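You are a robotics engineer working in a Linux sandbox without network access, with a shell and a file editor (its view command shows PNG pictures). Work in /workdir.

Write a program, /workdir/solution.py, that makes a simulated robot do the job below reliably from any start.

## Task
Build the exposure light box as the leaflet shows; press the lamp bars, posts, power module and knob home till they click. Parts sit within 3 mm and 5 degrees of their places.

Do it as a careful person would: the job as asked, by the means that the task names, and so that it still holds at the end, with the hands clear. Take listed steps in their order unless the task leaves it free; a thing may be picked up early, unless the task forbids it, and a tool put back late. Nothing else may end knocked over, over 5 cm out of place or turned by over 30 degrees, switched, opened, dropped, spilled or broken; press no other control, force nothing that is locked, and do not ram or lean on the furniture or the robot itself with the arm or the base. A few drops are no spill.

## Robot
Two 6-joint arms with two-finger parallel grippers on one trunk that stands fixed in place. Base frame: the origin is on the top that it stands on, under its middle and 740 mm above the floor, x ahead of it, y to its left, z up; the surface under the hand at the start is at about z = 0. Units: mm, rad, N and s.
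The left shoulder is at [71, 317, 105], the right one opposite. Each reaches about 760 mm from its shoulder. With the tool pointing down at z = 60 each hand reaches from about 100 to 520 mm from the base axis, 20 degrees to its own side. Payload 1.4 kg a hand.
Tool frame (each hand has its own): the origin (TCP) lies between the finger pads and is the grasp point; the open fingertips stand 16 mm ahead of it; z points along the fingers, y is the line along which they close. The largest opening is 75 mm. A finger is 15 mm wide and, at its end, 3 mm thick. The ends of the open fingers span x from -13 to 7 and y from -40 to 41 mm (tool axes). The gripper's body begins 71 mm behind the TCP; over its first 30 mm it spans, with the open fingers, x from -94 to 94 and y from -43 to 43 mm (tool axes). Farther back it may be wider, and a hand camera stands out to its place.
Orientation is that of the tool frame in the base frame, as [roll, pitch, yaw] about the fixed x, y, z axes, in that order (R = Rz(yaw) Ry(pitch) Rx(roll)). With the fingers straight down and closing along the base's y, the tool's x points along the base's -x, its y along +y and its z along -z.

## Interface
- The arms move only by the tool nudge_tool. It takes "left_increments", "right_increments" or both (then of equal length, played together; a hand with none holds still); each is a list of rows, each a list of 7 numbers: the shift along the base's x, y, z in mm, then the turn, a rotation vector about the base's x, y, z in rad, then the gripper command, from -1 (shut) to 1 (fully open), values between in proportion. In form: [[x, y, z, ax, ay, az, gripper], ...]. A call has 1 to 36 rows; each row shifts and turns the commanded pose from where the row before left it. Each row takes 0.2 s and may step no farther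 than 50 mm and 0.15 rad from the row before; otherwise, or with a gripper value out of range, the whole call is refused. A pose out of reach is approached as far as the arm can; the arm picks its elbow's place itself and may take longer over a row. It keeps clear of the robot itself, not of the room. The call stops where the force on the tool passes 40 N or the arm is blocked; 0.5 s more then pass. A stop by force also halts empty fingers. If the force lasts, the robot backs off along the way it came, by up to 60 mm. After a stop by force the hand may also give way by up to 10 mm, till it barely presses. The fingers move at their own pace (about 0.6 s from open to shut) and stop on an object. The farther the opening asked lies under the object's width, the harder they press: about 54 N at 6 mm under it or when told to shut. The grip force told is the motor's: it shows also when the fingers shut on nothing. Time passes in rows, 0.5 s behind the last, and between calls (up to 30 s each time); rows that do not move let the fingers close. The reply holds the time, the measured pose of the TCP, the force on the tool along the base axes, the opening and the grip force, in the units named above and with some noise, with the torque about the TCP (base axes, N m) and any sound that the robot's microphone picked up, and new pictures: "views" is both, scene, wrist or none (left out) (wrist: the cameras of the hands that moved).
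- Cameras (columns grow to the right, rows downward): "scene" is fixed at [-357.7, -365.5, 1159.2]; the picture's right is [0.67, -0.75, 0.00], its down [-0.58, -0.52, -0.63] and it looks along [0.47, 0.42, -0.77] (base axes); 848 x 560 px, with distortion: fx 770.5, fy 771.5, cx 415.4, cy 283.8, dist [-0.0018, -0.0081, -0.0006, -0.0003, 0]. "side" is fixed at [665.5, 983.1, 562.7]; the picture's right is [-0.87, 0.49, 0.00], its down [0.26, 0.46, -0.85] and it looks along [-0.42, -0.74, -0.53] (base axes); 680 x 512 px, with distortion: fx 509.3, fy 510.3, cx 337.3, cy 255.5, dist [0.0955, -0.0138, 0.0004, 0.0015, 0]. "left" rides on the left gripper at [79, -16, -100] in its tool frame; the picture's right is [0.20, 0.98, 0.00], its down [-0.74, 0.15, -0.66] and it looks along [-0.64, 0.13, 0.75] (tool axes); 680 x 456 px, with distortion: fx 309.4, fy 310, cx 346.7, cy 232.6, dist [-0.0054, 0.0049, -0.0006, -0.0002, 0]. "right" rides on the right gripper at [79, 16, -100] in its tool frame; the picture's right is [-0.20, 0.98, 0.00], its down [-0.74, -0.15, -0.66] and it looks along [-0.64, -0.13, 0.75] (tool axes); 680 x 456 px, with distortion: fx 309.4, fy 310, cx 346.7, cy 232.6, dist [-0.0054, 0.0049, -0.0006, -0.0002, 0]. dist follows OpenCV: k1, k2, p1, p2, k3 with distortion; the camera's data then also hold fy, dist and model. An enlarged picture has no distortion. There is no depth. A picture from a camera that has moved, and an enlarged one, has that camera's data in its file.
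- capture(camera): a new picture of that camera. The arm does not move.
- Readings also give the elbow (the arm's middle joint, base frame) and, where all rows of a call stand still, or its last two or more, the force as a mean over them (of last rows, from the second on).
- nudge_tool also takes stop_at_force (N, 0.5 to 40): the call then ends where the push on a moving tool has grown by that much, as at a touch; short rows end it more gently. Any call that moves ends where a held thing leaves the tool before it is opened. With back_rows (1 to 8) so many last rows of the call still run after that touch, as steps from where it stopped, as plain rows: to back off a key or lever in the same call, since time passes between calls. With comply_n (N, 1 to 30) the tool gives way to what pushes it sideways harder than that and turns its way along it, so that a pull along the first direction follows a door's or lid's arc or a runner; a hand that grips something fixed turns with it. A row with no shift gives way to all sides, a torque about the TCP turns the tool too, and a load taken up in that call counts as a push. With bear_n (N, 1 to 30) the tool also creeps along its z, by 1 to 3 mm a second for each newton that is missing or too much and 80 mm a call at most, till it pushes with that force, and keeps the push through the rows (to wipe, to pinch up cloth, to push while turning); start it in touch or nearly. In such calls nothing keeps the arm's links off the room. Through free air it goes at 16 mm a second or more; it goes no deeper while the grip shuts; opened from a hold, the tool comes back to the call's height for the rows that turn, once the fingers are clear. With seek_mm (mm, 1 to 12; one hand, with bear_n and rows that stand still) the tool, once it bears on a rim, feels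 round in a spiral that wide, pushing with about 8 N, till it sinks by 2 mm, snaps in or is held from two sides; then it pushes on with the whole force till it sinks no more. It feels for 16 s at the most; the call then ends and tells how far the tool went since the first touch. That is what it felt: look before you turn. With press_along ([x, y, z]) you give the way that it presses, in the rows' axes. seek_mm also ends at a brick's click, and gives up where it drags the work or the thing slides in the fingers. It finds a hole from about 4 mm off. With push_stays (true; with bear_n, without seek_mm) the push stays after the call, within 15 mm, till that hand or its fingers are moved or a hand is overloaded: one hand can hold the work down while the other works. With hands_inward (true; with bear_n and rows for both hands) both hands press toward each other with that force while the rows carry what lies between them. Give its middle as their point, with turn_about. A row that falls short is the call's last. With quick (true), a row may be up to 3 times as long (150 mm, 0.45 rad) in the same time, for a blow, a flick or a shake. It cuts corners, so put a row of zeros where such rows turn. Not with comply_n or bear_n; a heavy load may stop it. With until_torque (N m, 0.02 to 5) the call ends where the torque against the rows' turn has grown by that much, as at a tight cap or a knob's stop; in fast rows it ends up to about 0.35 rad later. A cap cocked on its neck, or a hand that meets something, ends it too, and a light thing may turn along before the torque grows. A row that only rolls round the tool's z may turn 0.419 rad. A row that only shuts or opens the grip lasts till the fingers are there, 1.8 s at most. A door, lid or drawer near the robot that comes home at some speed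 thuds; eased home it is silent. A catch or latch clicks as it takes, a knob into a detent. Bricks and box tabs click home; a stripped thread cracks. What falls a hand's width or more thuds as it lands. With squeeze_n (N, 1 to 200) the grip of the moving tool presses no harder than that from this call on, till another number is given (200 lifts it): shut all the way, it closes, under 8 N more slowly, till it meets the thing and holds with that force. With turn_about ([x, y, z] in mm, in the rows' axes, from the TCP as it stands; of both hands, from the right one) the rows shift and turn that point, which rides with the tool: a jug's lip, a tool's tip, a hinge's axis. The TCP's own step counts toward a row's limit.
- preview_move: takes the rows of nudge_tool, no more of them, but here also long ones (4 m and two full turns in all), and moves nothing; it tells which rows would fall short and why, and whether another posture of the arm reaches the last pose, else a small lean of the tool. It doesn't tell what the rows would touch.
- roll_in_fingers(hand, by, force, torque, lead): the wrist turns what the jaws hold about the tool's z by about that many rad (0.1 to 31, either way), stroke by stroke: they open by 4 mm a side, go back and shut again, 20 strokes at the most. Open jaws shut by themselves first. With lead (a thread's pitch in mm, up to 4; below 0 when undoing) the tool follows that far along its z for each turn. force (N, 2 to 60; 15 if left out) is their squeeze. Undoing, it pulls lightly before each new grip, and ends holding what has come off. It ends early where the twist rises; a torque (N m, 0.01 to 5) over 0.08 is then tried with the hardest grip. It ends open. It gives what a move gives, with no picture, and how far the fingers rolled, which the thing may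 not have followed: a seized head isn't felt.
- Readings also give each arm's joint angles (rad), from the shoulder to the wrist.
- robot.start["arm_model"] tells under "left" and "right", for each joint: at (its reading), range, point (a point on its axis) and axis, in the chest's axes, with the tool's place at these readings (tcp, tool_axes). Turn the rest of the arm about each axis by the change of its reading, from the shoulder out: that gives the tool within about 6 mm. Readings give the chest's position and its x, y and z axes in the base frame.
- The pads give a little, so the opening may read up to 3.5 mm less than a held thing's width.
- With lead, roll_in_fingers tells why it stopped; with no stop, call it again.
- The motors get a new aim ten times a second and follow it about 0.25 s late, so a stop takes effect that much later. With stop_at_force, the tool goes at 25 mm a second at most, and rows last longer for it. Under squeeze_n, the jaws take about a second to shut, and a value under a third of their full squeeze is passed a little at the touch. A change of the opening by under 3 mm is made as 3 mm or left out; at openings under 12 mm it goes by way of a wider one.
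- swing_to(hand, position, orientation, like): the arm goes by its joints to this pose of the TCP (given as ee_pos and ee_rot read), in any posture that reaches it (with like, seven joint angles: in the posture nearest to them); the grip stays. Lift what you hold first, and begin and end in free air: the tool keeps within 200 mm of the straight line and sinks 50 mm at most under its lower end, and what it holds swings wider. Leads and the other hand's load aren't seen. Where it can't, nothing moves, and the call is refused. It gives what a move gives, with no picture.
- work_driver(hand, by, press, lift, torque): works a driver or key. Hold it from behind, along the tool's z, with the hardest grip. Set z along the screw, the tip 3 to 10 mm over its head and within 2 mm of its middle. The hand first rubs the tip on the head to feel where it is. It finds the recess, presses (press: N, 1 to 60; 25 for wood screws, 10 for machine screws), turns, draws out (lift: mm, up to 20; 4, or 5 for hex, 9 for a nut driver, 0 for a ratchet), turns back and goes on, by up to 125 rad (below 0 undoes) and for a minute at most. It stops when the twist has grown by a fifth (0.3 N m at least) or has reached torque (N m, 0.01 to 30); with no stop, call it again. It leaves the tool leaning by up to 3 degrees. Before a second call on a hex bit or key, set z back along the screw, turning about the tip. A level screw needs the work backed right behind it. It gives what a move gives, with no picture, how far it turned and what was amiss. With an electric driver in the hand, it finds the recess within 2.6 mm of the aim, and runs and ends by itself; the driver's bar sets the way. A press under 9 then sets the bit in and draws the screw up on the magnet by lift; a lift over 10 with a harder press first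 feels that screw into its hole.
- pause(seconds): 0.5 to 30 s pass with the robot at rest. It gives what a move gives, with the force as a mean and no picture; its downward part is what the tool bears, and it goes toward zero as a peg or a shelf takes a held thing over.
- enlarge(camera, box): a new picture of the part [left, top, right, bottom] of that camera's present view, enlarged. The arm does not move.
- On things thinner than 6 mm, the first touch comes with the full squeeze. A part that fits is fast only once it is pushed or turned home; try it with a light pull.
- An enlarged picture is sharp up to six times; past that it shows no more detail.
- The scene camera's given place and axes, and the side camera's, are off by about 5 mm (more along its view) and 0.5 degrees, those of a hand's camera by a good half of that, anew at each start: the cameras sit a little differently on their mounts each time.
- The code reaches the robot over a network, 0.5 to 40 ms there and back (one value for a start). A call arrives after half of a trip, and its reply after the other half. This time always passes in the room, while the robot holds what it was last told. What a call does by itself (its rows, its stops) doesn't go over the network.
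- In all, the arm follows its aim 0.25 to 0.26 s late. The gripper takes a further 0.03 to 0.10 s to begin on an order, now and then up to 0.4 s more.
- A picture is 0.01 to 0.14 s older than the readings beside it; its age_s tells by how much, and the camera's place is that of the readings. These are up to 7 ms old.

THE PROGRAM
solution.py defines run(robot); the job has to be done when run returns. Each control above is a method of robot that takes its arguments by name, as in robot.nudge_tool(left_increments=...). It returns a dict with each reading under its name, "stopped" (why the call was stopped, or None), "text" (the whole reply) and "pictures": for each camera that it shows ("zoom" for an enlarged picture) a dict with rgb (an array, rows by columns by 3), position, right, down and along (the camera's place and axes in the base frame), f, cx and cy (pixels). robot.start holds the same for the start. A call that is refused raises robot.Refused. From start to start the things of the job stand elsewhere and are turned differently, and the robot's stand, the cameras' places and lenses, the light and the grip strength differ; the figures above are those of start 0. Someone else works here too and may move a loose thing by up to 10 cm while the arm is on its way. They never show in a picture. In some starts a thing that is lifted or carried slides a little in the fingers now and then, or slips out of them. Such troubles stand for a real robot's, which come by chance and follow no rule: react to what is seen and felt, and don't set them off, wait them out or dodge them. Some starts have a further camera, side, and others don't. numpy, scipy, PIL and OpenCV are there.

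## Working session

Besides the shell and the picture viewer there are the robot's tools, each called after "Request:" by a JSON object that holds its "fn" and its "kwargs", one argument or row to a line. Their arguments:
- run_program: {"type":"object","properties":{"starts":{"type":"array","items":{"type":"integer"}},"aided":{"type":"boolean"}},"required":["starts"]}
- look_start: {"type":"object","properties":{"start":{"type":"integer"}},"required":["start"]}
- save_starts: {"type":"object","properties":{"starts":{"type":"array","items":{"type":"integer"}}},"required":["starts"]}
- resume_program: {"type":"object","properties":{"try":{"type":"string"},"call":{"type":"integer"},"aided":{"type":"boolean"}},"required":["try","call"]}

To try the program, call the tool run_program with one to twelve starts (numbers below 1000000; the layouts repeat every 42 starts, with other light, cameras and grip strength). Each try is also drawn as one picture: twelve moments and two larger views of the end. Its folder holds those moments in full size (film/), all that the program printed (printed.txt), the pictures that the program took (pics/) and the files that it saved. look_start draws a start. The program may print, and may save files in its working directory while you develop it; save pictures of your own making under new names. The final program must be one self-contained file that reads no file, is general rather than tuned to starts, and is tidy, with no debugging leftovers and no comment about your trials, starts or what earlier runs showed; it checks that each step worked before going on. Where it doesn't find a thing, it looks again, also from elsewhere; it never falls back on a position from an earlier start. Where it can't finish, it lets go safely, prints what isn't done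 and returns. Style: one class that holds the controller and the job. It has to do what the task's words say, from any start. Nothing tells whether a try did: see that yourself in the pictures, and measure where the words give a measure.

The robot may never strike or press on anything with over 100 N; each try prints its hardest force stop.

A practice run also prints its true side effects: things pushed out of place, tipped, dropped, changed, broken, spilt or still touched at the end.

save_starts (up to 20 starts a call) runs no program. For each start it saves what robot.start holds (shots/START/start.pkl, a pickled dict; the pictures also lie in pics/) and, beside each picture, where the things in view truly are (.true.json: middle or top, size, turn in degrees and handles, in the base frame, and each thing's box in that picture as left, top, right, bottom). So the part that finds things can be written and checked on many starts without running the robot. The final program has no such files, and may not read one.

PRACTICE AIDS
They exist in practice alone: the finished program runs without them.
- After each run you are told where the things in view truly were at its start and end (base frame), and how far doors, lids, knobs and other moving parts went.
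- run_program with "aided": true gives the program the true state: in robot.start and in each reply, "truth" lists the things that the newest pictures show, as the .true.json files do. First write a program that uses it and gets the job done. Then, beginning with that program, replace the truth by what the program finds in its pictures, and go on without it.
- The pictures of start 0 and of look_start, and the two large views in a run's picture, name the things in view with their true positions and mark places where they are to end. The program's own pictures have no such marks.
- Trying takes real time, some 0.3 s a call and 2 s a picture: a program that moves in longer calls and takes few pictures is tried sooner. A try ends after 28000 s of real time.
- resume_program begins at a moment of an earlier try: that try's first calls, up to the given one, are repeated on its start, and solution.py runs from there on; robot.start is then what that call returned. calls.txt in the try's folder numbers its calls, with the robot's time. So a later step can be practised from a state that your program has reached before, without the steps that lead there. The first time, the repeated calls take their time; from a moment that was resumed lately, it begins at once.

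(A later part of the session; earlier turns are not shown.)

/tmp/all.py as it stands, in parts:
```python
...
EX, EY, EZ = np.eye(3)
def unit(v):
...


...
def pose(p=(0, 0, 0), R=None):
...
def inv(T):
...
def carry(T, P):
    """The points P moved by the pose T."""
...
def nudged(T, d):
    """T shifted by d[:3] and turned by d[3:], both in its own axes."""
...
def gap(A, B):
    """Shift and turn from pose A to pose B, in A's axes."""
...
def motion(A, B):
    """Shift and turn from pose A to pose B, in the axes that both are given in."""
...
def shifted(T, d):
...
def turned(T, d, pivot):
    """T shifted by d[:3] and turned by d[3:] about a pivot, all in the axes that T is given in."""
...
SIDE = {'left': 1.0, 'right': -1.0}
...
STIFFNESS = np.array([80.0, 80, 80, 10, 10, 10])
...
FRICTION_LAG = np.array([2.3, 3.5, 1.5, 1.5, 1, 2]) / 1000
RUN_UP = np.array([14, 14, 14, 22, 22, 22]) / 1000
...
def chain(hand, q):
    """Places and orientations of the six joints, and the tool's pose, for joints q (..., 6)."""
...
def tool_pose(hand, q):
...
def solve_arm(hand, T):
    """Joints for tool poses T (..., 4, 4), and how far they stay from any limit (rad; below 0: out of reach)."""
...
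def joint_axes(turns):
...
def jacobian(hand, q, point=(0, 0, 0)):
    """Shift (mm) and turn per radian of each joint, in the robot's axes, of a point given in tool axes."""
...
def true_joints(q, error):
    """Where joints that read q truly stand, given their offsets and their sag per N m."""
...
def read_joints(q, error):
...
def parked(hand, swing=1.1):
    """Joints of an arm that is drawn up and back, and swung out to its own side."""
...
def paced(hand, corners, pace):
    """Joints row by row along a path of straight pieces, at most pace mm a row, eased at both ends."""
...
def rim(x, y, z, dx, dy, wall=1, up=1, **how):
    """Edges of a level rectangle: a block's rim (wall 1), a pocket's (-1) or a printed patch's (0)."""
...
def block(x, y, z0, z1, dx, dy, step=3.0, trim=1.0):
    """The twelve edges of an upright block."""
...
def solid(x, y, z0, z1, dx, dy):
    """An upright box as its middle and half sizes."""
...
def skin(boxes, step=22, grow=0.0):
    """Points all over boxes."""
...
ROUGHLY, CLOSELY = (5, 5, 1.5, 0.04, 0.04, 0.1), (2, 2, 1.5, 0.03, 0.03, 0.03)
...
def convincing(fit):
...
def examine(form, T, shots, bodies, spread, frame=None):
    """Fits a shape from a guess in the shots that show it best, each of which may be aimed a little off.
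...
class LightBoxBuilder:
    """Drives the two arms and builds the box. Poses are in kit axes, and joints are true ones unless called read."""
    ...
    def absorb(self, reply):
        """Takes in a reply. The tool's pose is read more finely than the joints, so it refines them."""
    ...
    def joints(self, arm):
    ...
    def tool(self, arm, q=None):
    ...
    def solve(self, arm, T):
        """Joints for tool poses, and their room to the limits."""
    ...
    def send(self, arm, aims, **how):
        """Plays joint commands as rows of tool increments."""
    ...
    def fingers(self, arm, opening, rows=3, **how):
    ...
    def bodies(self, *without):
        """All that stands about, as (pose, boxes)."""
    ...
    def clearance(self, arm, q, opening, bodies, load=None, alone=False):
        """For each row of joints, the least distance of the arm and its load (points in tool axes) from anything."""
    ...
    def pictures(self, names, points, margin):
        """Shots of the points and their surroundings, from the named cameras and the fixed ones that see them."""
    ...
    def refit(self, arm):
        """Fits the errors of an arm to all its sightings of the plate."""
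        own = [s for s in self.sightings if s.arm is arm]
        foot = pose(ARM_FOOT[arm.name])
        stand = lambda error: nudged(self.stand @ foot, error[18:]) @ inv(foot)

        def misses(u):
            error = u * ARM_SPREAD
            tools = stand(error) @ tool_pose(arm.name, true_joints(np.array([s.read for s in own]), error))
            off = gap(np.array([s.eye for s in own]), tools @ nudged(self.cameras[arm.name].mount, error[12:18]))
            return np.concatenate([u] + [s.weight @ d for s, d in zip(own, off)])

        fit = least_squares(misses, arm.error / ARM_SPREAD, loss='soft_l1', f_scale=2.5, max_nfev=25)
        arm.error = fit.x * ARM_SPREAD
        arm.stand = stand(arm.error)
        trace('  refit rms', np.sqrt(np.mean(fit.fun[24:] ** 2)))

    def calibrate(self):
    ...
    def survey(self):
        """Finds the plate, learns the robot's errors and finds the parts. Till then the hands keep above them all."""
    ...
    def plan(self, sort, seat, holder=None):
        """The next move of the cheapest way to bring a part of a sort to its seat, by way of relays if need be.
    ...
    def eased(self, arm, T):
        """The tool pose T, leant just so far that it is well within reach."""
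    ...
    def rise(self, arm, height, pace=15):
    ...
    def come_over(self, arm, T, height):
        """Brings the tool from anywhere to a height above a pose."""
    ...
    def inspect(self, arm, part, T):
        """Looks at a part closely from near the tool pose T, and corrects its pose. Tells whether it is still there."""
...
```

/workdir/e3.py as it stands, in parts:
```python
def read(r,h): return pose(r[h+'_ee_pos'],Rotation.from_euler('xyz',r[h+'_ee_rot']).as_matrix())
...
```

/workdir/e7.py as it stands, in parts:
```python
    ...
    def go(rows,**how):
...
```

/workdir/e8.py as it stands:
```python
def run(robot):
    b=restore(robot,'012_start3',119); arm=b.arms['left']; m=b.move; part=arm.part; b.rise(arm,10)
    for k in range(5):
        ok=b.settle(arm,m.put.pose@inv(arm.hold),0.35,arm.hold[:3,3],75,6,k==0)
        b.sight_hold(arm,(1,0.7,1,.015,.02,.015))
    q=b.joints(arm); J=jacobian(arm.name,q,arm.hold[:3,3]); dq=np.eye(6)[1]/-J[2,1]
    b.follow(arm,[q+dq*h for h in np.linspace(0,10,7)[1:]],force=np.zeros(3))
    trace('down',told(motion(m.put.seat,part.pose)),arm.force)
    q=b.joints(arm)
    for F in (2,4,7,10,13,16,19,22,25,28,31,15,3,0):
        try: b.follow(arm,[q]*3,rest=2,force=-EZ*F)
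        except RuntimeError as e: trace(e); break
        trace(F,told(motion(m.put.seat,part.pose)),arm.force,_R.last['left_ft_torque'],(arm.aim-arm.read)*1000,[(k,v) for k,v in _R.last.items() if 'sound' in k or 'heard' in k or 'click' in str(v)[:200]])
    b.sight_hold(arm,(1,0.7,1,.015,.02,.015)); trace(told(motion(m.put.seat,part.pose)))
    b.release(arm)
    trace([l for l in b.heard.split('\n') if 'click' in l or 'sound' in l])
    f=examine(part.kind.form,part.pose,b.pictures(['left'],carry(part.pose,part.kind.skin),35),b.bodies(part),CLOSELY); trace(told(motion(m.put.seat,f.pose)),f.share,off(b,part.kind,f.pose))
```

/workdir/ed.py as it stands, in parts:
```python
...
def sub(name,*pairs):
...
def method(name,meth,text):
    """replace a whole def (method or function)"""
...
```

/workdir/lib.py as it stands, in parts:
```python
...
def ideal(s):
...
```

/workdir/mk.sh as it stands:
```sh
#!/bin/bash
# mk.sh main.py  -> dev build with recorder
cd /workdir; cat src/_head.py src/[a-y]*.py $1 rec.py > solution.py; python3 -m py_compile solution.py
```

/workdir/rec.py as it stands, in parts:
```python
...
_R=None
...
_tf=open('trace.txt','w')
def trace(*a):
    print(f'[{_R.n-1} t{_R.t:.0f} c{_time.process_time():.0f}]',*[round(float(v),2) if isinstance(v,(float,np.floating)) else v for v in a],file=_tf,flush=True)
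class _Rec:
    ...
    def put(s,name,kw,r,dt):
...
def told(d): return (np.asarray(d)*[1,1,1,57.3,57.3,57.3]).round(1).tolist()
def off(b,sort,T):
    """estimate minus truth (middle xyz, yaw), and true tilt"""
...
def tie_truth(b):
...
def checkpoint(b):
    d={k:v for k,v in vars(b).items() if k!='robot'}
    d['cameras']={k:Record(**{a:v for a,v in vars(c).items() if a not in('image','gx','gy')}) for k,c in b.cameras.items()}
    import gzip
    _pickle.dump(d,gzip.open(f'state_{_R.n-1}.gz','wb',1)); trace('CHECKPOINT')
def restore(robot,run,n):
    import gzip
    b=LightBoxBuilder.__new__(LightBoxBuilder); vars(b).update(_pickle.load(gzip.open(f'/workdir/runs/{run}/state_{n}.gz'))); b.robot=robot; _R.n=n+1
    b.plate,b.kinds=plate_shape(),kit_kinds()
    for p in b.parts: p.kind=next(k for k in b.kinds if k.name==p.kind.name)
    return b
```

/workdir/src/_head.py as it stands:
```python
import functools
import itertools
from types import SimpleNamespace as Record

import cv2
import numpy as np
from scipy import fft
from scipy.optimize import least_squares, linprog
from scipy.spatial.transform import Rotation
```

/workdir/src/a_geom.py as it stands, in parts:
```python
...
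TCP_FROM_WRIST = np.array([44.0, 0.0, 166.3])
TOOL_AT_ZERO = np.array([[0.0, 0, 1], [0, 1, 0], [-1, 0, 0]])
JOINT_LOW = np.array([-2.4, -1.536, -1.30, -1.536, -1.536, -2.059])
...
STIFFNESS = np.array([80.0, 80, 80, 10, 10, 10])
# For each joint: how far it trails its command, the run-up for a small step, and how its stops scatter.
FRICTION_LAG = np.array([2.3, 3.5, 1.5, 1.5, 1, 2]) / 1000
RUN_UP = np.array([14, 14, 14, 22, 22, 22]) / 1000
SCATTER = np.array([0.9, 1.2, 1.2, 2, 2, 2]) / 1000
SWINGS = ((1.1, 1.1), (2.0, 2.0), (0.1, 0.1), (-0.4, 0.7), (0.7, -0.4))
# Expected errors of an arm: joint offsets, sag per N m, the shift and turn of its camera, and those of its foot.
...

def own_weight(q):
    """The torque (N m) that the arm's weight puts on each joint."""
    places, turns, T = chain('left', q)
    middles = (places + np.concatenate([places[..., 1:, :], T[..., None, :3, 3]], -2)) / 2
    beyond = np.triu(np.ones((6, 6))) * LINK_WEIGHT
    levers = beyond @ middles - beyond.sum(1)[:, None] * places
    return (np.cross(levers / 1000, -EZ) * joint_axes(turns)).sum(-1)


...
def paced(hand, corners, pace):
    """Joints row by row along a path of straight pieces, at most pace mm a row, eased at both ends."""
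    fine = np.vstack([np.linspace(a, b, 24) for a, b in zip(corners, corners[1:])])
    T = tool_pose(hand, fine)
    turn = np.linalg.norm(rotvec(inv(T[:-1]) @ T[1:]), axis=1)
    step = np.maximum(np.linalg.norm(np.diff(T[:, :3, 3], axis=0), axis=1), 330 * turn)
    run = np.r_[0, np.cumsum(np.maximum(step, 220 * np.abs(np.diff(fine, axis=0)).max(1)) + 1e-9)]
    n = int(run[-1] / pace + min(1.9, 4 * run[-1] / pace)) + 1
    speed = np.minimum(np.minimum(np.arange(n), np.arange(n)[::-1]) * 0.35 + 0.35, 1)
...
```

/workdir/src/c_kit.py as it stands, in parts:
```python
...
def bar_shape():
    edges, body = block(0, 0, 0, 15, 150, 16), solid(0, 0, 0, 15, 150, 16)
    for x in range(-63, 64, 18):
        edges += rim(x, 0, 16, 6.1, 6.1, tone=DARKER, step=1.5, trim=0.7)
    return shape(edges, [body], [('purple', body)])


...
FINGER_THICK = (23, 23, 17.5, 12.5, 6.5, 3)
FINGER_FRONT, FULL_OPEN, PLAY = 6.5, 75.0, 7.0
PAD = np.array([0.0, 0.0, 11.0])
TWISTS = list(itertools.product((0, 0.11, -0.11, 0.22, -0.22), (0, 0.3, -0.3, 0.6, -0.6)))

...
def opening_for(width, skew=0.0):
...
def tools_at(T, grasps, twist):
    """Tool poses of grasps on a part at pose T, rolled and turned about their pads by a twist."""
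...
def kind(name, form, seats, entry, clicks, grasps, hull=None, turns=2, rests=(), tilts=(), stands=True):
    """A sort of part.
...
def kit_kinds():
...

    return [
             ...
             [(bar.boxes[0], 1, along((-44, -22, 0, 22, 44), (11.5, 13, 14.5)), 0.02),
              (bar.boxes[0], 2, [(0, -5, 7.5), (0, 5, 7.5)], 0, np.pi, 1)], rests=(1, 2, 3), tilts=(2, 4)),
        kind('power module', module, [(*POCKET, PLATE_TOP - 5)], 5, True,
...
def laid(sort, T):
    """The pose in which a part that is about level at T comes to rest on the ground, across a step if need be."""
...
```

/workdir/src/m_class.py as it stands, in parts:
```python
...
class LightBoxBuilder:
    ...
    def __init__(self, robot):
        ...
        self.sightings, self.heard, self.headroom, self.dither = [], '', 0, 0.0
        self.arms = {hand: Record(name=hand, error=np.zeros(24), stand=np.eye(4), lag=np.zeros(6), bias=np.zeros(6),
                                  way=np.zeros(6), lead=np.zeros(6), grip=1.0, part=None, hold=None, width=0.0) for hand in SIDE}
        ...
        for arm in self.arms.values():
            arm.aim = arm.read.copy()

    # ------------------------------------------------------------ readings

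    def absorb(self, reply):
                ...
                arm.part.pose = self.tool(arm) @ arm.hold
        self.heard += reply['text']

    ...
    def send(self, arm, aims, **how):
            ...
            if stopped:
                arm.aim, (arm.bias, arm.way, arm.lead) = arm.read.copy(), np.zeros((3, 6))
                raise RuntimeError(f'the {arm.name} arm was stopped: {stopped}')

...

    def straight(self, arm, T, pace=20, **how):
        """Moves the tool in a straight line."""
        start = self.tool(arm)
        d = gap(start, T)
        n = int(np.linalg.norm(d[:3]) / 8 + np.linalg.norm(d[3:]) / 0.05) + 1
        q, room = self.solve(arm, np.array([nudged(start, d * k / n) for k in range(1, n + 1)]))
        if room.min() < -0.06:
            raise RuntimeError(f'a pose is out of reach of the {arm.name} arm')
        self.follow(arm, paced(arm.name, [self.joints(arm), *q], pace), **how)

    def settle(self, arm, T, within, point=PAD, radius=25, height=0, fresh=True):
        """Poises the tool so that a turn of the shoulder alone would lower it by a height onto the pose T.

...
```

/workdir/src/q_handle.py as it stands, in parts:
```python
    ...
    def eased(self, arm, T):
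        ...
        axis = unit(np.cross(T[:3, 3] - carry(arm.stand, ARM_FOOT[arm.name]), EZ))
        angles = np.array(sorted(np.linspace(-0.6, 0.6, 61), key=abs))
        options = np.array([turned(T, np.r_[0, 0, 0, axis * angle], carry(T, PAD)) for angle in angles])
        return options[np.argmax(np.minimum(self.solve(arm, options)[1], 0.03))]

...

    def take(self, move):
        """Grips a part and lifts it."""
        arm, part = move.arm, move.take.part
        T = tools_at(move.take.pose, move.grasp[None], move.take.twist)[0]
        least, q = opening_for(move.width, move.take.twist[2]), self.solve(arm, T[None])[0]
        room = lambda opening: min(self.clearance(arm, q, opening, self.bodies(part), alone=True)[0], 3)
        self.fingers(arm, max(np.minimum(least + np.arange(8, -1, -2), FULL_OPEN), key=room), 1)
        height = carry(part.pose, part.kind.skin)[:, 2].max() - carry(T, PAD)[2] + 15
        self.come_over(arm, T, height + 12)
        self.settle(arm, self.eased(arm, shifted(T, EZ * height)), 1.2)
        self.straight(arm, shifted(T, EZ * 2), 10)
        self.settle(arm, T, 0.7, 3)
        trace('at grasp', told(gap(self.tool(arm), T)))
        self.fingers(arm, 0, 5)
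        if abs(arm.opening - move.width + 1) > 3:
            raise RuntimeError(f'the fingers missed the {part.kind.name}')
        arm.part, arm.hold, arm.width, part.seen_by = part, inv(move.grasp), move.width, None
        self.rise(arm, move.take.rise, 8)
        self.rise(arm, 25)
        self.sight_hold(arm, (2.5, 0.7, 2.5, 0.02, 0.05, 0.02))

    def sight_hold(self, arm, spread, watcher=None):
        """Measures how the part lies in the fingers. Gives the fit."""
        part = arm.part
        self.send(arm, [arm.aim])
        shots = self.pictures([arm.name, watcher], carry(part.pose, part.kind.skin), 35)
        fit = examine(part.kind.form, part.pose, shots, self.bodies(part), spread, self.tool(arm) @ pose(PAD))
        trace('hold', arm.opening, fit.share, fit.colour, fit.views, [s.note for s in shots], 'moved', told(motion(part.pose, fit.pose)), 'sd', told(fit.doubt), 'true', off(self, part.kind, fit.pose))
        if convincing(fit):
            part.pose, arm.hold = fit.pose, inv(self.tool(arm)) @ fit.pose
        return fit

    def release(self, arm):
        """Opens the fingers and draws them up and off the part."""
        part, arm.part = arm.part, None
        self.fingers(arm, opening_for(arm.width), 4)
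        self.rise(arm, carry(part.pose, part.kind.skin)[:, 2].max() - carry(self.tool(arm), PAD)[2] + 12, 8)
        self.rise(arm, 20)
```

View /workdir/m1.png

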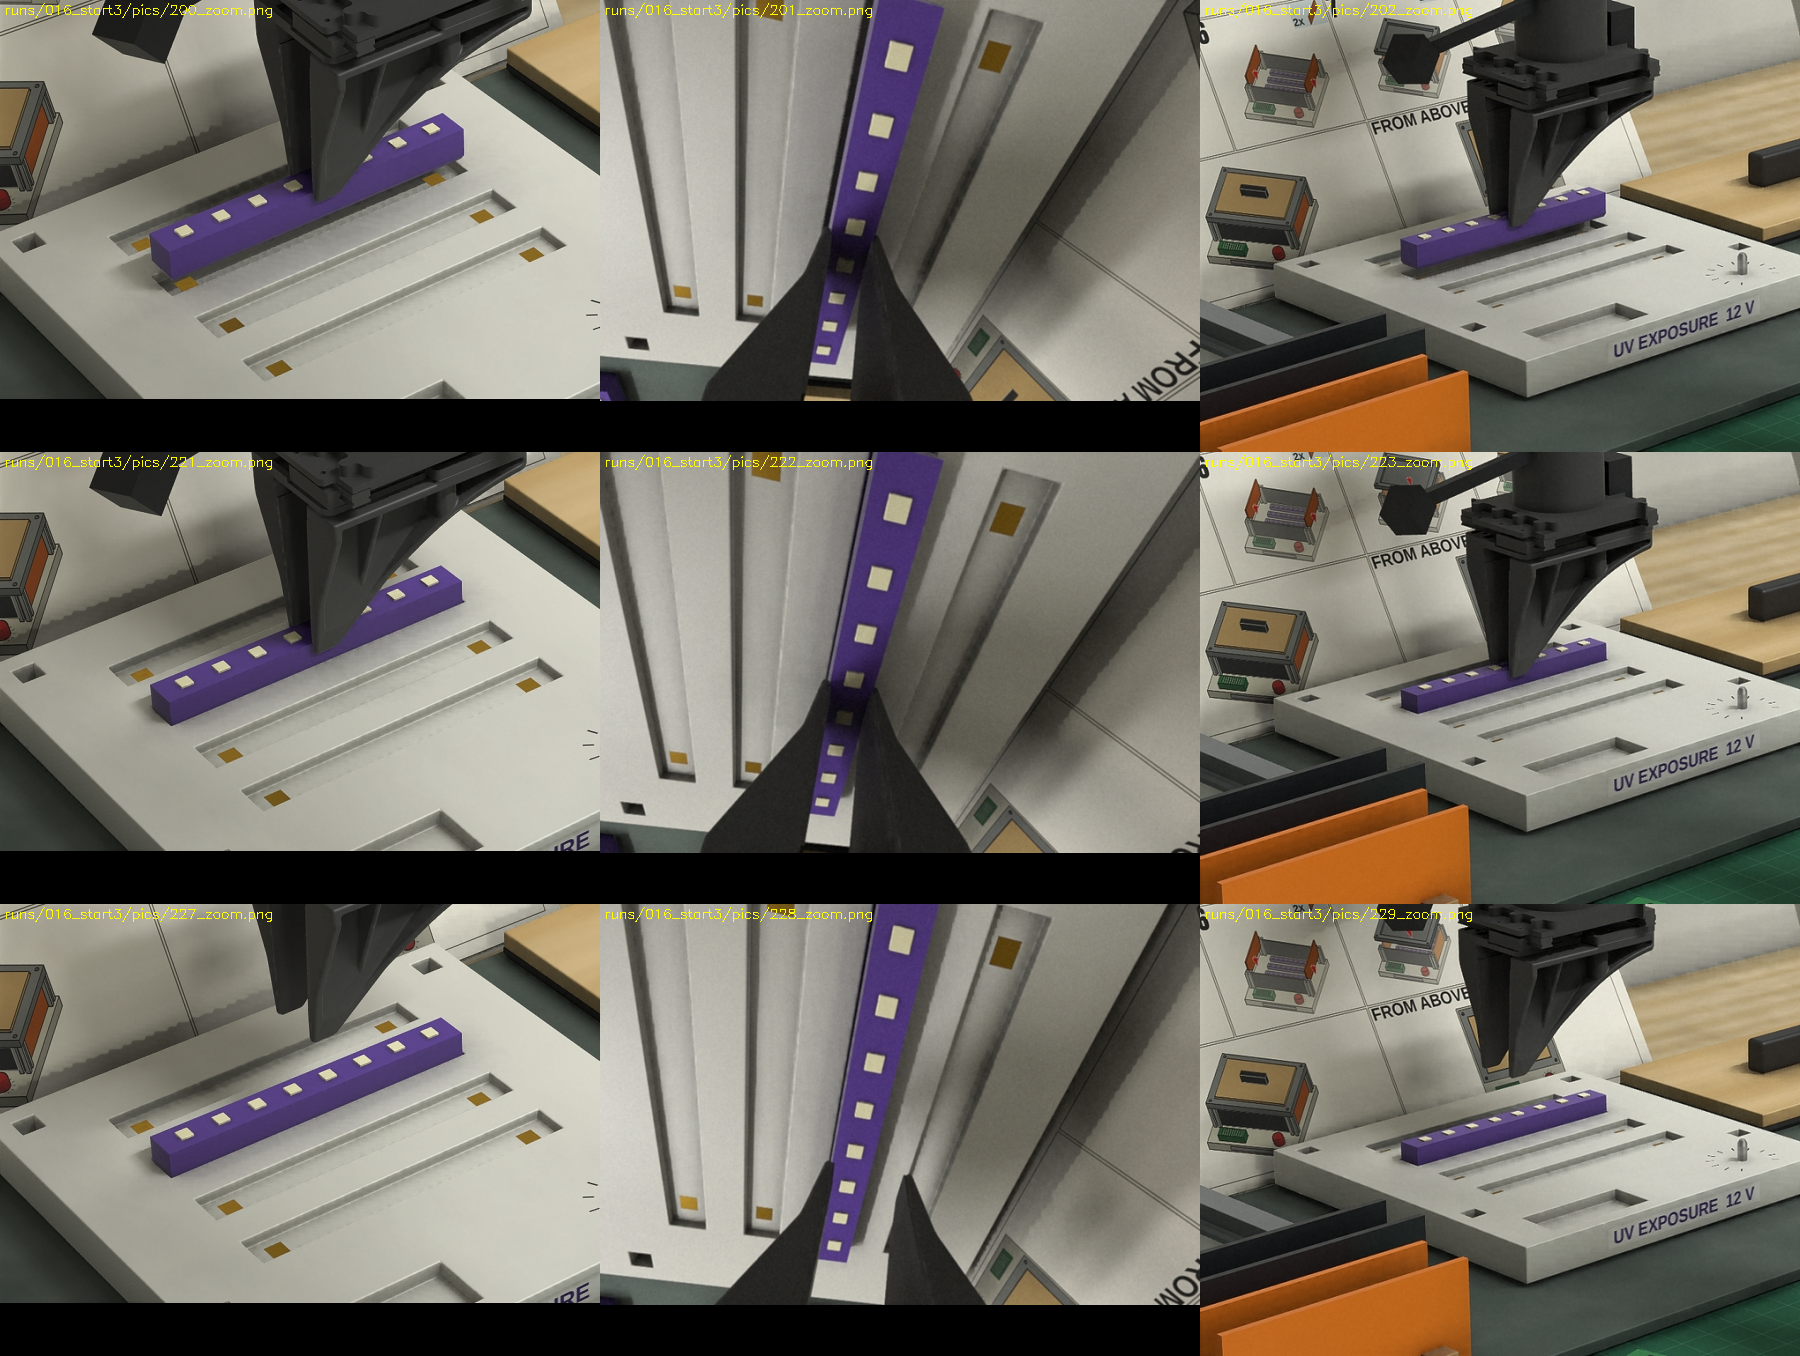

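```bash
cd /workdir && cat > /tmp/p.py <<'EOF'
from ed import *
sub('c_kit','block(0, 0, 0, 15, 150, 16), solid(0, 0, 0, 15, 150, 16)','block(0, 0, 0, 16, 150, 16), solid(0, 0, 0, 16, 150, 16)','rim(x, 0, 16, 6.1','rim(x, 0, 17.2, 6.1','[(0, -5, 7.5), (0, 5, 7.5)]','[(0, -5, 8), (0, 5, 8)]')
sub('a_geom',"# For each joint: how far it trails its command, the run-up for a small step, and how its stops scatter.\n","","SCATTER = np.array([0.9, 1.2, 1.2, 2, 2, 2]) / 1000\n","",
'def own_weight(q):','''def press_lead(q):
    """How far each joint's command must lead it for the fingertips to push down with one newton."""
    places, turns, T = chain('left', q)
    levers = (T[..., :3, :] @ np.r_[PAD, 1])[..., None, :] - places
    return (np.cross(levers / 1000, -EZ) * joint_axes(turns)).sum(-1) / STIFFNESS


def own_weight(q):''','TOOL_AT_ZERO = ','PAD = np.array([0.0, 0.0, 11.0])\nTOOL_AT_ZERO = ')
sub('c_kit','PAD = np.array([0.0, 0.0, 11.0])\n','')
sub('m_class',"lag=np.zeros(6), bias=np.zeros(6),","bias=np.zeros(6),","self.heard += reply['text']","self.heard += str(reply.get('heard', ''))",
"arm.aim = arm.read.copy()\n\n","arm.aim = arm.goal = arm.read\n\n",
"arm.aim, (arm.bias, arm.way, arm.lead) = arm.read.copy(), np.zeros((3, 6))","arm.aim, arm.goal, (arm.bias, arm.way, arm.lead) = arm.read, arm.read, np.zeros((3, 6))")
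method('m_class','follow','''
    def follow(self, arm, path, rest=1, force=None, trust=1.0):
        """Goes along joints given row by row, leading each joint by its friction.

        With a force, the soft joints are led further, so that the fingertips come to push down with it.
        Without one the tool is in free air, and a share (trust) of what it falls short by is made up for from then on.
        """
        path, aims = np.asarray(path), []
        leads = np.linspace(arm.lead, (force or 0) * press_lead(path[-1]), len(path) + 1)[1:]
        for goal, lead in zip(read_joints(path, arm.error), leads):
            arm.way, arm.goal, arm.lead = np.clip(arm.way + (goal - arm.goal) / 0.003, -1, 1), goal, lead
            aims.append(goal + arm.bias + arm.way * FRICTION_LAG + lead)
        self.send(arm, aims + aims[-1:] * rest)
        if force is None:
            arm.bias = arm.bias + trust * np.clip(arm.goal - arm.read, -0.06, 0.06)
''')
method('m_class','straight','''
    def straight(self, arm, T, pace=20, **how):
        """Moves the tool in a straight line."""
        begin = true_joints(arm.goal, arm.error)
        start = self.tool(arm, begin)
        d = gap(start, T)
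        n = int(np.linalg.norm(d[:3]) / 8 + np.linalg.norm(d[3:]) / 0.05) + 1
        q, room = self.solve(arm, np.array([nudged(start, d * k / n) for k in range(1, n + 1)]))
        if room.min() < -0.06:
            raise RuntimeError(f'a pose is out of reach of the {arm.name} arm')
        self.follow(arm, paced(arm.name, [begin, *q], pace), **how)
''')
method('m_class','settle','''
    def settle(self, arm, T, trusts=(1, 0.5)):
        """Brings the tool to a pose in free air.

        The joints stick, have play and stop with some scatter, so they always take the same run-up,
        and their misses are averaged over several of them.
        """
        goal = self.solve(arm, self.eased(arm, T))[0]
        back = RUN_UP * np.sign(jacobian(arm.name, goal, PAD)[2] - 20)
        for trust in trusts:
            self.follow(arm, goal + np.outer((1, 1, 0.5, 0), back), trust=trust)

    def bear(self, arm, force, rows=3):
        """Makes the fingertips push straight down where they are."""
        self.follow(arm, [self.joints(arm)] * rows, force=force)
''')
method('q_handle','take','''
    def take(self, move):
        """Grips a part and lifts it."""
        arm, part = move.arm, move.take.part
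        T = tools_at(move.take.pose, move.grasp[None], move.take.twist)[0]
        least, q = opening_for(move.width, move.take.twist[2]), self.solve(arm, T[None])[0]
        room = lambda opening: min(self.clearance(arm, q, opening, self.bodies(part), alone=True)[0], 3)
        self.fingers(arm, max(np.minimum(least + np.arange(8, -1, -2), FULL_OPEN), key=room), 1)
        height, middle = self.depth(part, T) + 12, carry(part.pose, part.kind.middle)
        self.come_over(arm, T, height + 15)
        self.settle(arm, shifted(T, EZ * height))
        fit = self.sight(arm, part, CLOSELY)
        if not convincing(fit):
            part.seen_by = None
            raise RuntimeError(f'the {part.kind.name} is not where it was')
        T = self.eased(arm, shifted(T, (carry(fit.pose, part.kind.middle) - middle) * (1, 1, 0.5)))
        self.straight(arm, T, 8, force=0)
        trace('at grasp', told(gap(self.tool(arm), T)))
        self.fingers(arm, 0, 6, squeeze_n=200)
        if abs(arm.opening - move.width + 1) > 3:
            part.seen_by = None
            raise RuntimeError(f'the fingers missed the {part.kind.name}')
        arm.part, arm.hold, arm.width, part.seen_by = part, inv(move.grasp), move.width, None
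        self.rise(arm, move.take.rise, 8)
        self.rise(arm, 25)
        self.sight(arm, part, (2.5, 0.7, 2.5, 0.03, 0.05, 0.02))

    def depth(self, part, T):
        """How far the fingertips of a tool at T are below a part's top."""
        return carry(part.pose, part.kind.skin)[:, 2].max() - carry(T, PAD)[2] + 7
''')
method('q_handle','sight_hold','''
    def sight(self, arm, part, spread):
        """Measures a part's pose from where the hand is, and how it lies in the fingers if held. Gives the fit."""
        self.send(arm, [arm.aim])
        shots = self.pictures([arm.name], carry(part.pose, part.kind.skin), 35)
        frame = self.tool(arm) @ pose(PAD) if part is arm.part else None
        fit = examine(part.kind.form, part.pose, shots, self.bodies(part), spread, frame)
        trace('sight', arm.opening, fit.share, fit.colour, fit.views, [s.note[1] for s in shots], 'moved', told(motion(part.pose, fit.pose)), 'sd', told(fit.doubt), 'true', off(self, part.kind, fit.pose))
        if convincing(fit):
            part.pose, arm.hold = fit.pose, inv(self.tool(arm)) @ fit.pose
        return fit
''')
method('q_handle','release','''
    def release(self, arm):
        """Opens the fingers and draws them up and off the part."""
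        self.bear(arm, 0)
        part, arm.part = arm.part, None
        self.fingers(arm, opening_for(arm.width), 4)
        self.rise(arm, self.depth(part, self.tool(arm)) + 5, 8)
        self.rise(arm, 25)

    def put_down(self, arm, stop):
        """Sets the held part down on the table."""
        part, T = arm.part, stop.pose @ inv(arm.hold)
        self.come_over(arm, T, 25)
        self.settle(arm, shifted(T, EZ * 8), (1,))
        self.straight(arm, self.eased(arm, shifted(T, -EZ * 2)), 4, force=0)
        self.release(arm)
        part.pose = at_rest(part.kind, part.pose)
''')
sub('q_handle','np.minimum(self.solve(arm, options)[1], 0.03)','np.minimum(self.solve(arm, options)[1], 0.015)','np.linspace(-0.6, 0.6, 61)','np.linspace(-0.6, 0.6, 121)')
open('src/c_kit.py','a').write('''

def at_rest(sort, T):
    """The pose in which a part comes to rest when let go at T."""
    up = max((T[:3, :3] @ rest[2, :3] for rest in sort.rests), key=lambda v: v[2])
    tip = unit(np.cross(up, EZ)) * np.arccos(min(up[2], 1))
    return laid(sort, turned(T, np.r_[0, 0, 0, tip], carry(T, sort.middle)))
''')
open('src/r_fit.py','w').write('''
    # ------------------------------------------------------------ fitting

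    def enter(self, arm, stop):
        """Sets the held part lightly on the mouth of its seat, again and again till it sinks in."""
        part, trim = arm.part, np.zeros(3)
        sole = part.kind.skin[part.kind.skin[:, 2] < 1]
        self.come_over(arm, stop.pose @ inv(arm.hold), 25)
        for attempt in range(24):
            if attempt % 4 == 0:
                for _ in range(3):
                    self.settle(arm, shifted(stop.pose, EZ * HOVER) @ inv(arm.hold), (0.7, 0.4))
                    before = part.pose
                    if not convincing(self.sight(arm, part, (1.5, 1, 1.5, 0.02, 0.03, 0.015))):
                        raise RuntimeError(f'the {part.kind.name} is not made out in the fingers')
                    if np.abs(carry(before, sole) - carry(part.pose, sole)).max() < 1.5:
                        break
            aim = shifted(stop.pose, np.r_[self.random.normal(size=2) * min(0.06 * attempt, 0.8), 0])
            T = shifted(aim, trim) @ inv(arm.hold)
            self.settle(arm, shifted(T, EZ * HOVER), (0.3,))
            self.straight(arm, shifted(T, -EZ * 5), 3, force=0)
            trace('land', attempt, told(motion(stop.pose, part.pose)), (carry(stop.pose, sole) - carry(part.pose, sole))[:, 2].min(), arm.force)
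            if (carry(stop.pose, sole) - carry(part.pose, sole))[:, 2].min() > 2.2:
                return
            trim += 0.3 * np.clip(aim[:3, 3] - part.pose[:3, 3], -2, 2) * (1, 1, 0)
            self.straight(arm, shifted(T, EZ * HOVER), 10, rest=0, force=0)
        raise RuntimeError(f'the {part.kind.name} does not go into its seat')

    def lower(self, arm, seat):
        """Takes a part that has entered its seat down to the bottom."""
        part = arm.part
        home = pose(np.r_[part.pose[:2, 3], seat[2, 3] - 1], seat[:3, :3]) @ inv(arm.hold)
        self.straight(arm, self.eased(arm, home), 5, force=1)
        trace('lowered', told(motion(seat, part.pose)), arm.force)

    def press(self, arm):
        """Pushes down ever harder till a click is heard. Tells whether it was."""
        q = self.joints(arm)
        for force in range(8, 37, 4):
            if 'snap' in self.heard:
                break
            self.follow(arm, [q] * 3, rest=2, force=force)
            trace('  press', force, told(motion(self.tool(arm, q), self.tool(arm))), arm.force, self.heard)
        self.follow(arm, [q] * 5, force=1)
        return 'snap' in self.heard

    def insert(self, arm, stop):
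        """Fits the held part into its seat and lets go."""
        part, self.heard = arm.part, ''
        self.enter(arm, stop)
        self.lower(arm, stop.seat)
        clicked = part.kind.clicks and self.press(arm)
        self.release(arm)
        fit = self.sight(arm, part, CLOSELY)
        trace('SEATED', part.kind.name, clicked, told(motion(stop.seat, fit.pose)))
        part.pose = part.seat = stop.seat
''')
sub('c_kit','PLAY = 6.5, 75.0, 7.0','PLAY, HOVER = 6.5, 75.0, 7.0, 6.0')
open('src/s_job.py','w').write('''
    # ------------------------------------------------------------ the job

    def advance(self, sort, seat):
        """Does the next thing that brings a part to the seat."""
        holder = next((arm for arm in self.arms.values() if arm.part), None)
        move = self.plan(sort, seat, holder)
        if holder:
            (self.put_down if move.put.place else self.insert)(holder, move.put)
        elif move.take.part.seen_by is move.arm:
            self.take(move)
        elif not self.inspect(move.arm, move.take.part, move.take.pose @ move.grasp):
            raise RuntimeError('lost')

    def filled(self, sort, seat):
        return any(p.kind is sort and p.seat is not None and np.allclose(p.seat[:, 3], seat[:, 3]) for p in self.parts)

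    def build(self):
        for sort in self.kinds:
            for seat in sort.seats:
                while not self.filled(sort, seat):
                    checkpoint(self)
                    self.advance(sort, seat)
''')
sub('rec.py',"def trace(*a):\n    print(f'[{_R.n-1} t{_R.t:.0f} c{_time.process_time():.0f}]',*[round(float(v),2) if isinstance(v,(float,np.floating)) else v for v in a],file=_tf,flush=True)",
"import re as _re\ndef trace(*a):\n    print(_re.sub(r'np.float64\\((.*?)\\)',r'\\1',f'[{_R.n-1} t{_R.t:.0f}] '+' '.join(str(round(float(v),2) if isinstance(v,(float,np.floating)) else v) for v in a)).replace(', ',' ').replace(\"'\",'').replace('-0.0 ','0 ').replace(' 0.0 ',' 0 '),file=_tf,flush=True)",
"d={k:v for k,v in vars(b).items() if k!='robot'}","d={k:v for k,v in vars(b).items() if k not in('robot','plate','kinds')}\n    kinds=[p.kind for p in b.parts]\n    for p in b.parts: p.kind=Record(name=p.kind.name)",
"trace('CHECKPOINT')","trace('CP')\n    for p,k in zip(b.parts,kinds): p.kind=k",
"    return b\n","    for a in b.arms.values(): vars(a).setdefault('goal',a.read)\n    return b\n")
EOF
python3 - < /tmp/p.py
cat > e9.py <<'EOF'


def run(robot):
    b=LightBoxBuilder(robot); b.survey(); tie_truth(b); b.build()
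EOF
./mk.sh e9.py
```

```text
(no output)
```

Request:
{"fn": "run_program", "kwargs": {
  "starts": [3,5],
  "aided": true
}}

```text
start 3: the program crashed; ended at 42 s after 19 calls; force stops 0; side effects: none; picture: runs/018_start3/film.png
truly, at the start (base frame, mm): short wall middle [184.0, 587.0, 41.0], turned -85.0 degrees; short wall middle [218.0, 590.0, 41.0], turned -85.0 degrees; long wall middle [252.0, 592.0, 41.0], turned -85.0 degrees; long wall middle [286.0, 595.0, 41.0], turned -85.0 degrees; glass top middle [403.0, 605.0, 17.0], turned -85.0 degrees; pressure lid middle [466.0, 63.0, 28.0], turned -85.0 degrees; lamp bar middle [186.0, 16.0, 14.0], turned -142.0 degrees; lamp bar middle [287.0, -52.0, 17.0], turned -169.0 degrees; lamp bar middle [319.0, 56.0, 17.0], turned -85.0 degrees; lamp bar middle [275.0, -197.0, 8.0], turned -33.0 degrees; corner post middle [276.0, -93.0, 52.0], turned -85.0 degrees; corner post middle [330.0, -88.0, 52.0], turned -85.0 degrees; corner post middle [385.0, -84.0, 52.0], turned -85.0 degrees; corner post middle [440.0, -79.0, 52.0], turned -85.0 degrees; power module middle [87.0, 453.0, 12.0], turned 19.0 degrees; timer knob middle [110.0, 111.0, 10.0], turned -24.0 degrees
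truly, at the end (base frame, mm): short wall middle [184.0, 587.0, 41.0], turned -85.0 degrees; short wall middle [218.0, 590.0, 41.0], turned -85.0 degrees; long wall middle [252.0, 592.0, 41.0], turned -85.0 degrees; long wall middle [286.0, 595.0, 41.0], turned -85.0 degrees; glass top middle [403.0, 605.0, 17.0], turned -85.0 degrees; pressure lid middle [466.0, 63.0, 28.0], turned -85.0 degrees; lamp bar middle [186.0, 16.0, 14.0], turned -142.0 degrees; lamp bar middle [287.0, -52.0, 17.0], turned -169.0 degrees; lamp bar middle [319.0, 56.0, 17.0], turned -85.0 degrees; lamp bar middle [275.0, -197.0, 8.0], turned -33.0 degrees; corner post middle [276.0, -93.0, 52.0], turned -85.0 degrees; corner post middle [330.0, -88.0, 52.0], turned -85.0 degrees; corner post middle [385.0, -84.0, 52.0], turned -85.0 degrees; corner post middle [440.0, -79.0, 52.0], turned -85.0 degrees; power module middle [87.0, 453.0, 12.0], turned 19.0 degrees; timer knob middle [110.0, 111.0, 10.0], turned -24.0 degrees
Traceback (most recent call last):
  File "solution.py", line 1690, in run
    _R=_Rec(robot); _run(_R)
                    ~~~~^^^^
  File "solution.py", line 1664, in run
    b=LightBoxBuilder(robot); b.survey(); tie_truth(b); b.build()
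                              ~~~~~~~~^^
  File "solution.py", line 1363, in survey
    shots, racks = self.calibrate(), kit_racks(self.kinds)
                   ~~~~~~~~~~~~~~^^
  File "solution.py", line 1274, in calibrate
    trace(arm.name, np.degrees(arm.error[:6]), np.degrees(arm.error[6:12]), arm.error[12:15], np.degrees(arm.error[15:18]), arm.error[18:21], np.degrees(arm.error[21:]), 'band', arm.band * 1000)
                                                                                                                                                                                  ^^^^^^^^
AttributeError: 'types.SimpleNamespace' object has no attribute 'band'. Did you mean: 'stand'?

start 5: the program crashed; ended at 42 s after 19 calls; force stops 0; side effects: none; picture: runs/018_start5/film.png
truly, at the start (base frame, mm): short wall middle [244.0, 369.0, 41.0], turned -96.0 degrees; short wall middle [278.0, 366.0, 41.0], turned -96.0 degrees; long wall middle [312.0, 363.0, 41.0], turned -96.0 degrees; long wall middle [346.0, 359.0, 41.0], turned -96.0 degrees; glass top middle [483.0, 387.0, 17.0], turned 175.0 degrees; pressure lid middle [485.0, -306.0, 28.0], turned -97.0 degrees; lamp bar middle [193.0, -168.0, 17.0], turned -96.0 degrees; lamp bar middle [213.0, -437.0, 8.0], turned -151.0 degrees; lamp bar middle [280.0, -177.0, 17.0], turned -96.0 degrees; lamp bar middle [362.0, -163.0, 17.0], turned -76.0 degrees; corner post middle [211.0, -316.0, 52.0], turned -96.0 degrees; corner post middle [265.0, -321.0, 52.0], turned -96.0 degrees; corner post middle [320.0, -327.0, 52.0], turned -96.0 degrees; corner post middle [375.0, -332.0, 52.0], turned -96.0 degrees; power module middle [238.0, 134.0, 21.0], turned -96.0 degrees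; timer knob middle [239.0, -168.0, 19.0], turned 13.0 degrees
truly, at the end (base frame, mm): short wall middle [244.0, 369.0, 41.0], turned -96.0 degrees; short wall middle [278.0, 366.0, 41.0], turned -96.0 degrees; long wall middle [312.0, 363.0, 41.0], turned -96.0 degrees; long wall middle [346.0, 359.0, 41.0], turned -96.0 degrees; glass top middle [483.0, 387.0, 17.0], turned 175.0 degrees; pressure lid middle [485.0, -306.0, 28.0], turned -97.0 degrees; lamp bar middle [193.0, -168.0, 17.0], turned -96.0 degrees; lamp bar middle [213.0, -437.0, 8.0], turned -151.0 degrees; lamp bar middle [280.0, -177.0, 17.0], turned -96.0 degrees; lamp bar middle [362.0, -163.0, 17.0], turned -76.0 degrees; corner post middle [211.0, -316.0, 52.0], turned -96.0 degrees; corner post middle [265.0, -321.0, 52.0], turned -96.0 degrees; corner post middle [320.0, -327.0, 52.0], turned -96.0 degrees; corner post middle [375.0, -332.0, 52.0], turned -96.0 degrees; power module middle [238.0, 134.0, 21.0], turned -96.0 degrees; timer knob middle [239.0, -168.0, 19.0], turned 13.0 degrees
Traceback (most recent call last):
  File "solution.py", line 1690, in run
    _R=_Rec(robot); _run(_R)
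                    ~~~~^^^^
  File "solution.py", line 1664, in run
    b=LightBoxBuilder(robot); b.survey(); tie_truth(b); b.build()
                              ~~~~~~~~^^
  File "solution.py", line 1363, in survey
    shots, racks = self.calibrate(), kit_racks(self.kinds)
                   ~~~~~~~~~~~~~~^^
  File "solution.py", line 1274, in calibrate
    trace(arm.name, np.degrees(arm.error[:6]), np.degrees(arm.error[6:12]), arm.error[12:15], np.degrees(arm.error[15:18]), arm.error[18:21], np.degrees(arm.error[21:]), 'band', arm.band * 1000)
                                                                                                                                                                                  ^^^^^^^^
AttributeError: 'types.SimpleNamespace' object has no attribute 'band'. Did you mean: 'stand'?
```

```bash
cd /workdir; for r in runs/018*; do echo $r; grep -E "SEATED|land|grasp|travel" $r/trace.txt | cut -c1-200; tail -3 $r/trace.txt; done
```

```text
runs/018_start3
[17 t38]   refit rms 0.86
[19 t42] sight left 0.91 [-0.39 -1.26 -0.47 -0.1  -0.16  0.24] [-0.83 -0.59  0.92  0.3   0.86 -1.65]
[19 t42]   refit rms 0.84
runs/018_start5
[17 t36]   refit rms 0.65
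[19 t42] sight left 0.97 [ 0.44  2.09  3.55  0.42 -0.4   0.31] [ 0.05  0.38 -0.32  1.24 -0.7  -1.74]
[19 t42]   refit rms 0.85
```

```bash
cd /workdir && python3 - <<'EOF'
from ed import *
sub('n_look',", 'band', arm.band * 1000)",")","        trace('  refit rms', np.sqrt(np.mean(fit.fun[24:] ** 2)))\n","")
EOF
cat > mock.py <<'EOF'
# kinematic dry run of the job flow (no physics, no vision): python3 mock.py START
import sys,lib
from lib import *
s=int(sys.argv[1]); b=ideal(s); lines=[]
lib.trace=lambda *a: lines.append(a); lib.told=lambda d:d; lib.off=lambda *a:''; lib.checkpoint=lambda b:0
class M:
    Refused=ValueError
    def __init__(m): m.T={h:tool_pose(h,parked(h)) for h in SIDE}; m.o={h:11. for h in SIDE}; m.t=0; m.n=0; m.w=0
    def nudge_tool(m,**k):
        r=dict(stopped=None,text='',heard='snap'); m.n+=1
        for h in SIDE:
            for row in k.get(h+'_increments',[]):
                m.T[h]=turned(m.T[h],np.array(row[:6]),m.T[h][:3,3]); m.o[h]=(row[6]+1)*37.5 if row[6]>-1 else m.w-1; m.t+=.2
            q=solve_arm(h,m.T[h])[0]; g=-SIDE[h]
            r.update({h+'_ee_pos':m.T[h][:3,3],h+'_ee_rot':Rotation.from_matrix(m.T[h][:3,:3]).as_euler('xyz'),h+'_ft_force':[0,0,0],h+'_ft_torque':[0,0,0],h+'_opening':m.o[h],h+'_finger_force':50,
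                      h+'_joint angles':[g*q[0],q[1],0,q[2]+np.pi/2,q[3],-g*q[4]+np.pi/2,g*q[5]]})
        m.t+=.5; return r
b.robot=m=M(); b.absorb(m.nudge_tool())
for a in b.arms.values(): a.aim=a.goal=a.read
plan=b.plan
def p(*a,**k):
    r=plan(*a,**k); m.w=r.width; return r
b.plan=p; b.pictures=lambda *a,**k:[]
lib.examine=lambda form,T,*a,**k:Record(pose=T,share=1,colour=1,amount=500,doubt=np.zeros(6),views=[],evidence=100)
import time; t=time.time()
try: b.build()
except BaseException:
    for l in lines[-4:]: print(*l)
    raise
for l in lines:
    if l[0] in sys.argv[2:]: print(*l)
print(s,'ok',m.n,'calls',round(m.t),'s; cpu',round(time.time()-t),sum(l[0]=='travel:' for l in lines),'detours')
EOF
for s in 3 5; do python3 mock.py $s 2>&1 | tail -12; done; ./mk.sh e9.py
```

```text
  File "/tmp/all.py", line 1659, in build
    self.advance(sort, seat)
    ~~~~~~~~~~~~^^^^^^^^^^^^
  File "/tmp/all.py", line 1645, in advance
    (self.put_down if move.put.place else self.insert)(holder, move.put)
    ~~~~~~~~~~~~~~~~~~~~~~~~~~~~~~~~~~~~~~~~~~~~~~~~~~^^^^^^^^^^^^^^^^^^
  File "/tmp/all.py", line 1630, in insert
    self.enter(arm, stop)
    ~~~~~~~~~~^^^^^^^^^^^
  File "/tmp/all.py", line 1607, in enter
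    raise RuntimeError(f'the {part.kind.name} does not go into its seat')
RuntimeError: the long wall does not go into its seat
  File "/tmp/all.py", line 1659, in build
    self.advance(sort, seat)
    ~~~~~~~~~~~~^^^^^^^^^^^^
  File "/tmp/all.py", line 1645, in advance
    (self.put_down if move.put.place else self.insert)(holder, move.put)
    ~~~~~~~~~~~~~~~~~~~~~~~~~~~~~~~~~~~~~~~~~~~~~~~~~~^^^^^^^^^^^^^^^^^^
  File "/tmp/all.py", line 1630, in insert
    self.enter(arm, stop)
    ~~~~~~~~~~^^^^^^^^^^^
  File "/tmp/all.py", line 1607, in enter
    raise RuntimeError(f'the {part.kind.name} does not go into its seat')
RuntimeError: the lamp bar does not go into its seat
```

```bash
cd /workdir && for s in 3 5; do python3 mock.py $s 2>/dev/null | cut -c1-200; done
```

```text
land 20 [ 0.94 -1.02 -2.01  0.01 -0.    0.  ] 1.9623582177937493 [0 0 0]
land 21 [ 0.22 -0.82 -2.01  0.01 -0.    0.  ] 1.9628596027236966 [0 0 0]
land 22 [-0.38  0.34 -2.    0.01 -0.    0.  ] 1.9564969322236294 [0 0 0]
land 23 [ 0.74  0.73 -2.    0.01 -0.    0.  ] 1.9507867425216006 [0 0 0]
land 20 [-0.23 -1.91 -2.37  0.01 -0.    0.  ] 2.058570285986505 [0 0 0]
land 21 [-1.33  1.16 -1.83  0.01 -0.    0.  ] 1.4841980615537693 [0 0 0]
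land 22 [ 1.04 -0.34 -1.97  0.01 -0.    0.  ] 1.629094458779523 [0 0 0]
land 23 [-0.68 -0.61 -2.15  0.01 -0.    0.  ] 1.8244927512923859 [0 0 0]
```

```bash
cd /workdir && sed -e 's/^import time; t=time.time()/f0=b.follow\ndef f(arm,*a,**k):\n    f0(arm,*a,**k); lines.append((arm.goal,(arm.read-arm.goal)*1e3,arm.way,arm.bias*1e3,b.tool(arm)[:3,3]))\nb.follow=f\nimport time; t=time.time()/' mock.py > /tmp/mock2.py; PYTHONPATH=. python3 /tmp/mock2.py 3 2>/dev/null | cut -c1-220
```

```text
(no output)
```

```bash
cd /workdir && sed -i 's/lines.append((arm.goal/lines.append(("f",arm.goal/; s/^def f(/def ff(/; s/^b.follow=f$/b.follow=ff/' /tmp/mock2.py; cp /tmp/mock2.py mock2.py; python3 mock2.py 3 2>&1 | grep -v '^ ' | cut -c1-220; rm mock2.py
```

```text
f [ 0.05  0.62 -0.62  1.5  -0.17 -1.6 ] [ 0. -0.  0. -0.  0.  0.] [1. 1. 1. 1. 1. 1.] [-2.3 -3.5 -1.5 -1.5 -1.  -2. ] [ 70.8   76.16 150.85]
f [ 0.05  0.61 -0.56  1.45 -0.17 -1.6 ] [ 0. -7.  0. -3.  0.  0.] [ 1. -1.  1. -1.  1.  1.] [-2.3 -3.5 -1.5 -1.5 -1.  -2. ] [ 70.82  76.59 142.83]
land 23 [ 0.74  0.73 -2.    0.01 -0.    0.  ] 1.9507867425216006 [0 0 0]
f [ 0.05  0.62 -0.62  1.5  -0.17 -1.6 ] [ 0. -0. -3. -0.  0.  0.] [ 1.  1. -1.  1.  1.  1.] [-2.3 -3.5 -1.5 -1.5 -1.  -2. ] [ 70.82  76.67 151.64]
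Traceback (most recent call last):
RuntimeError: the long wall does not go into its seat
```

```bash
cd /workdir && python3 - <<'EOF'
from ed import *
sub('a_geom',"RUN_UP = np.array([14, 14, 14, 22, 22, 22])","RUN_UP = np.array([14, 7, 7, 10, 22, 22])")
sub('m_class',"""        goal = self.solve(arm, self.eased(arm, T))[0]
        back = RUN_UP * np.sign(jacobian(arm.name, goal, PAD)[2] - 20)
""","""        T = self.eased(arm, T)
        goal, above = self.solve(arm, np.array([T, shifted(T, EZ * 8)]))[0]
        back = above - goal + RUN_UP * np.sign(above - goal - 0.001)
""")
EOF
for s in 3 5; do python3 mock.py $s 2>&1 | tail -3; done; ./mk.sh e9.py
```

```text
3 ok 381 calls 650 s; cpu 13 0 detours
5 ok 387 calls 662 s; cpu 16 7 detours
```

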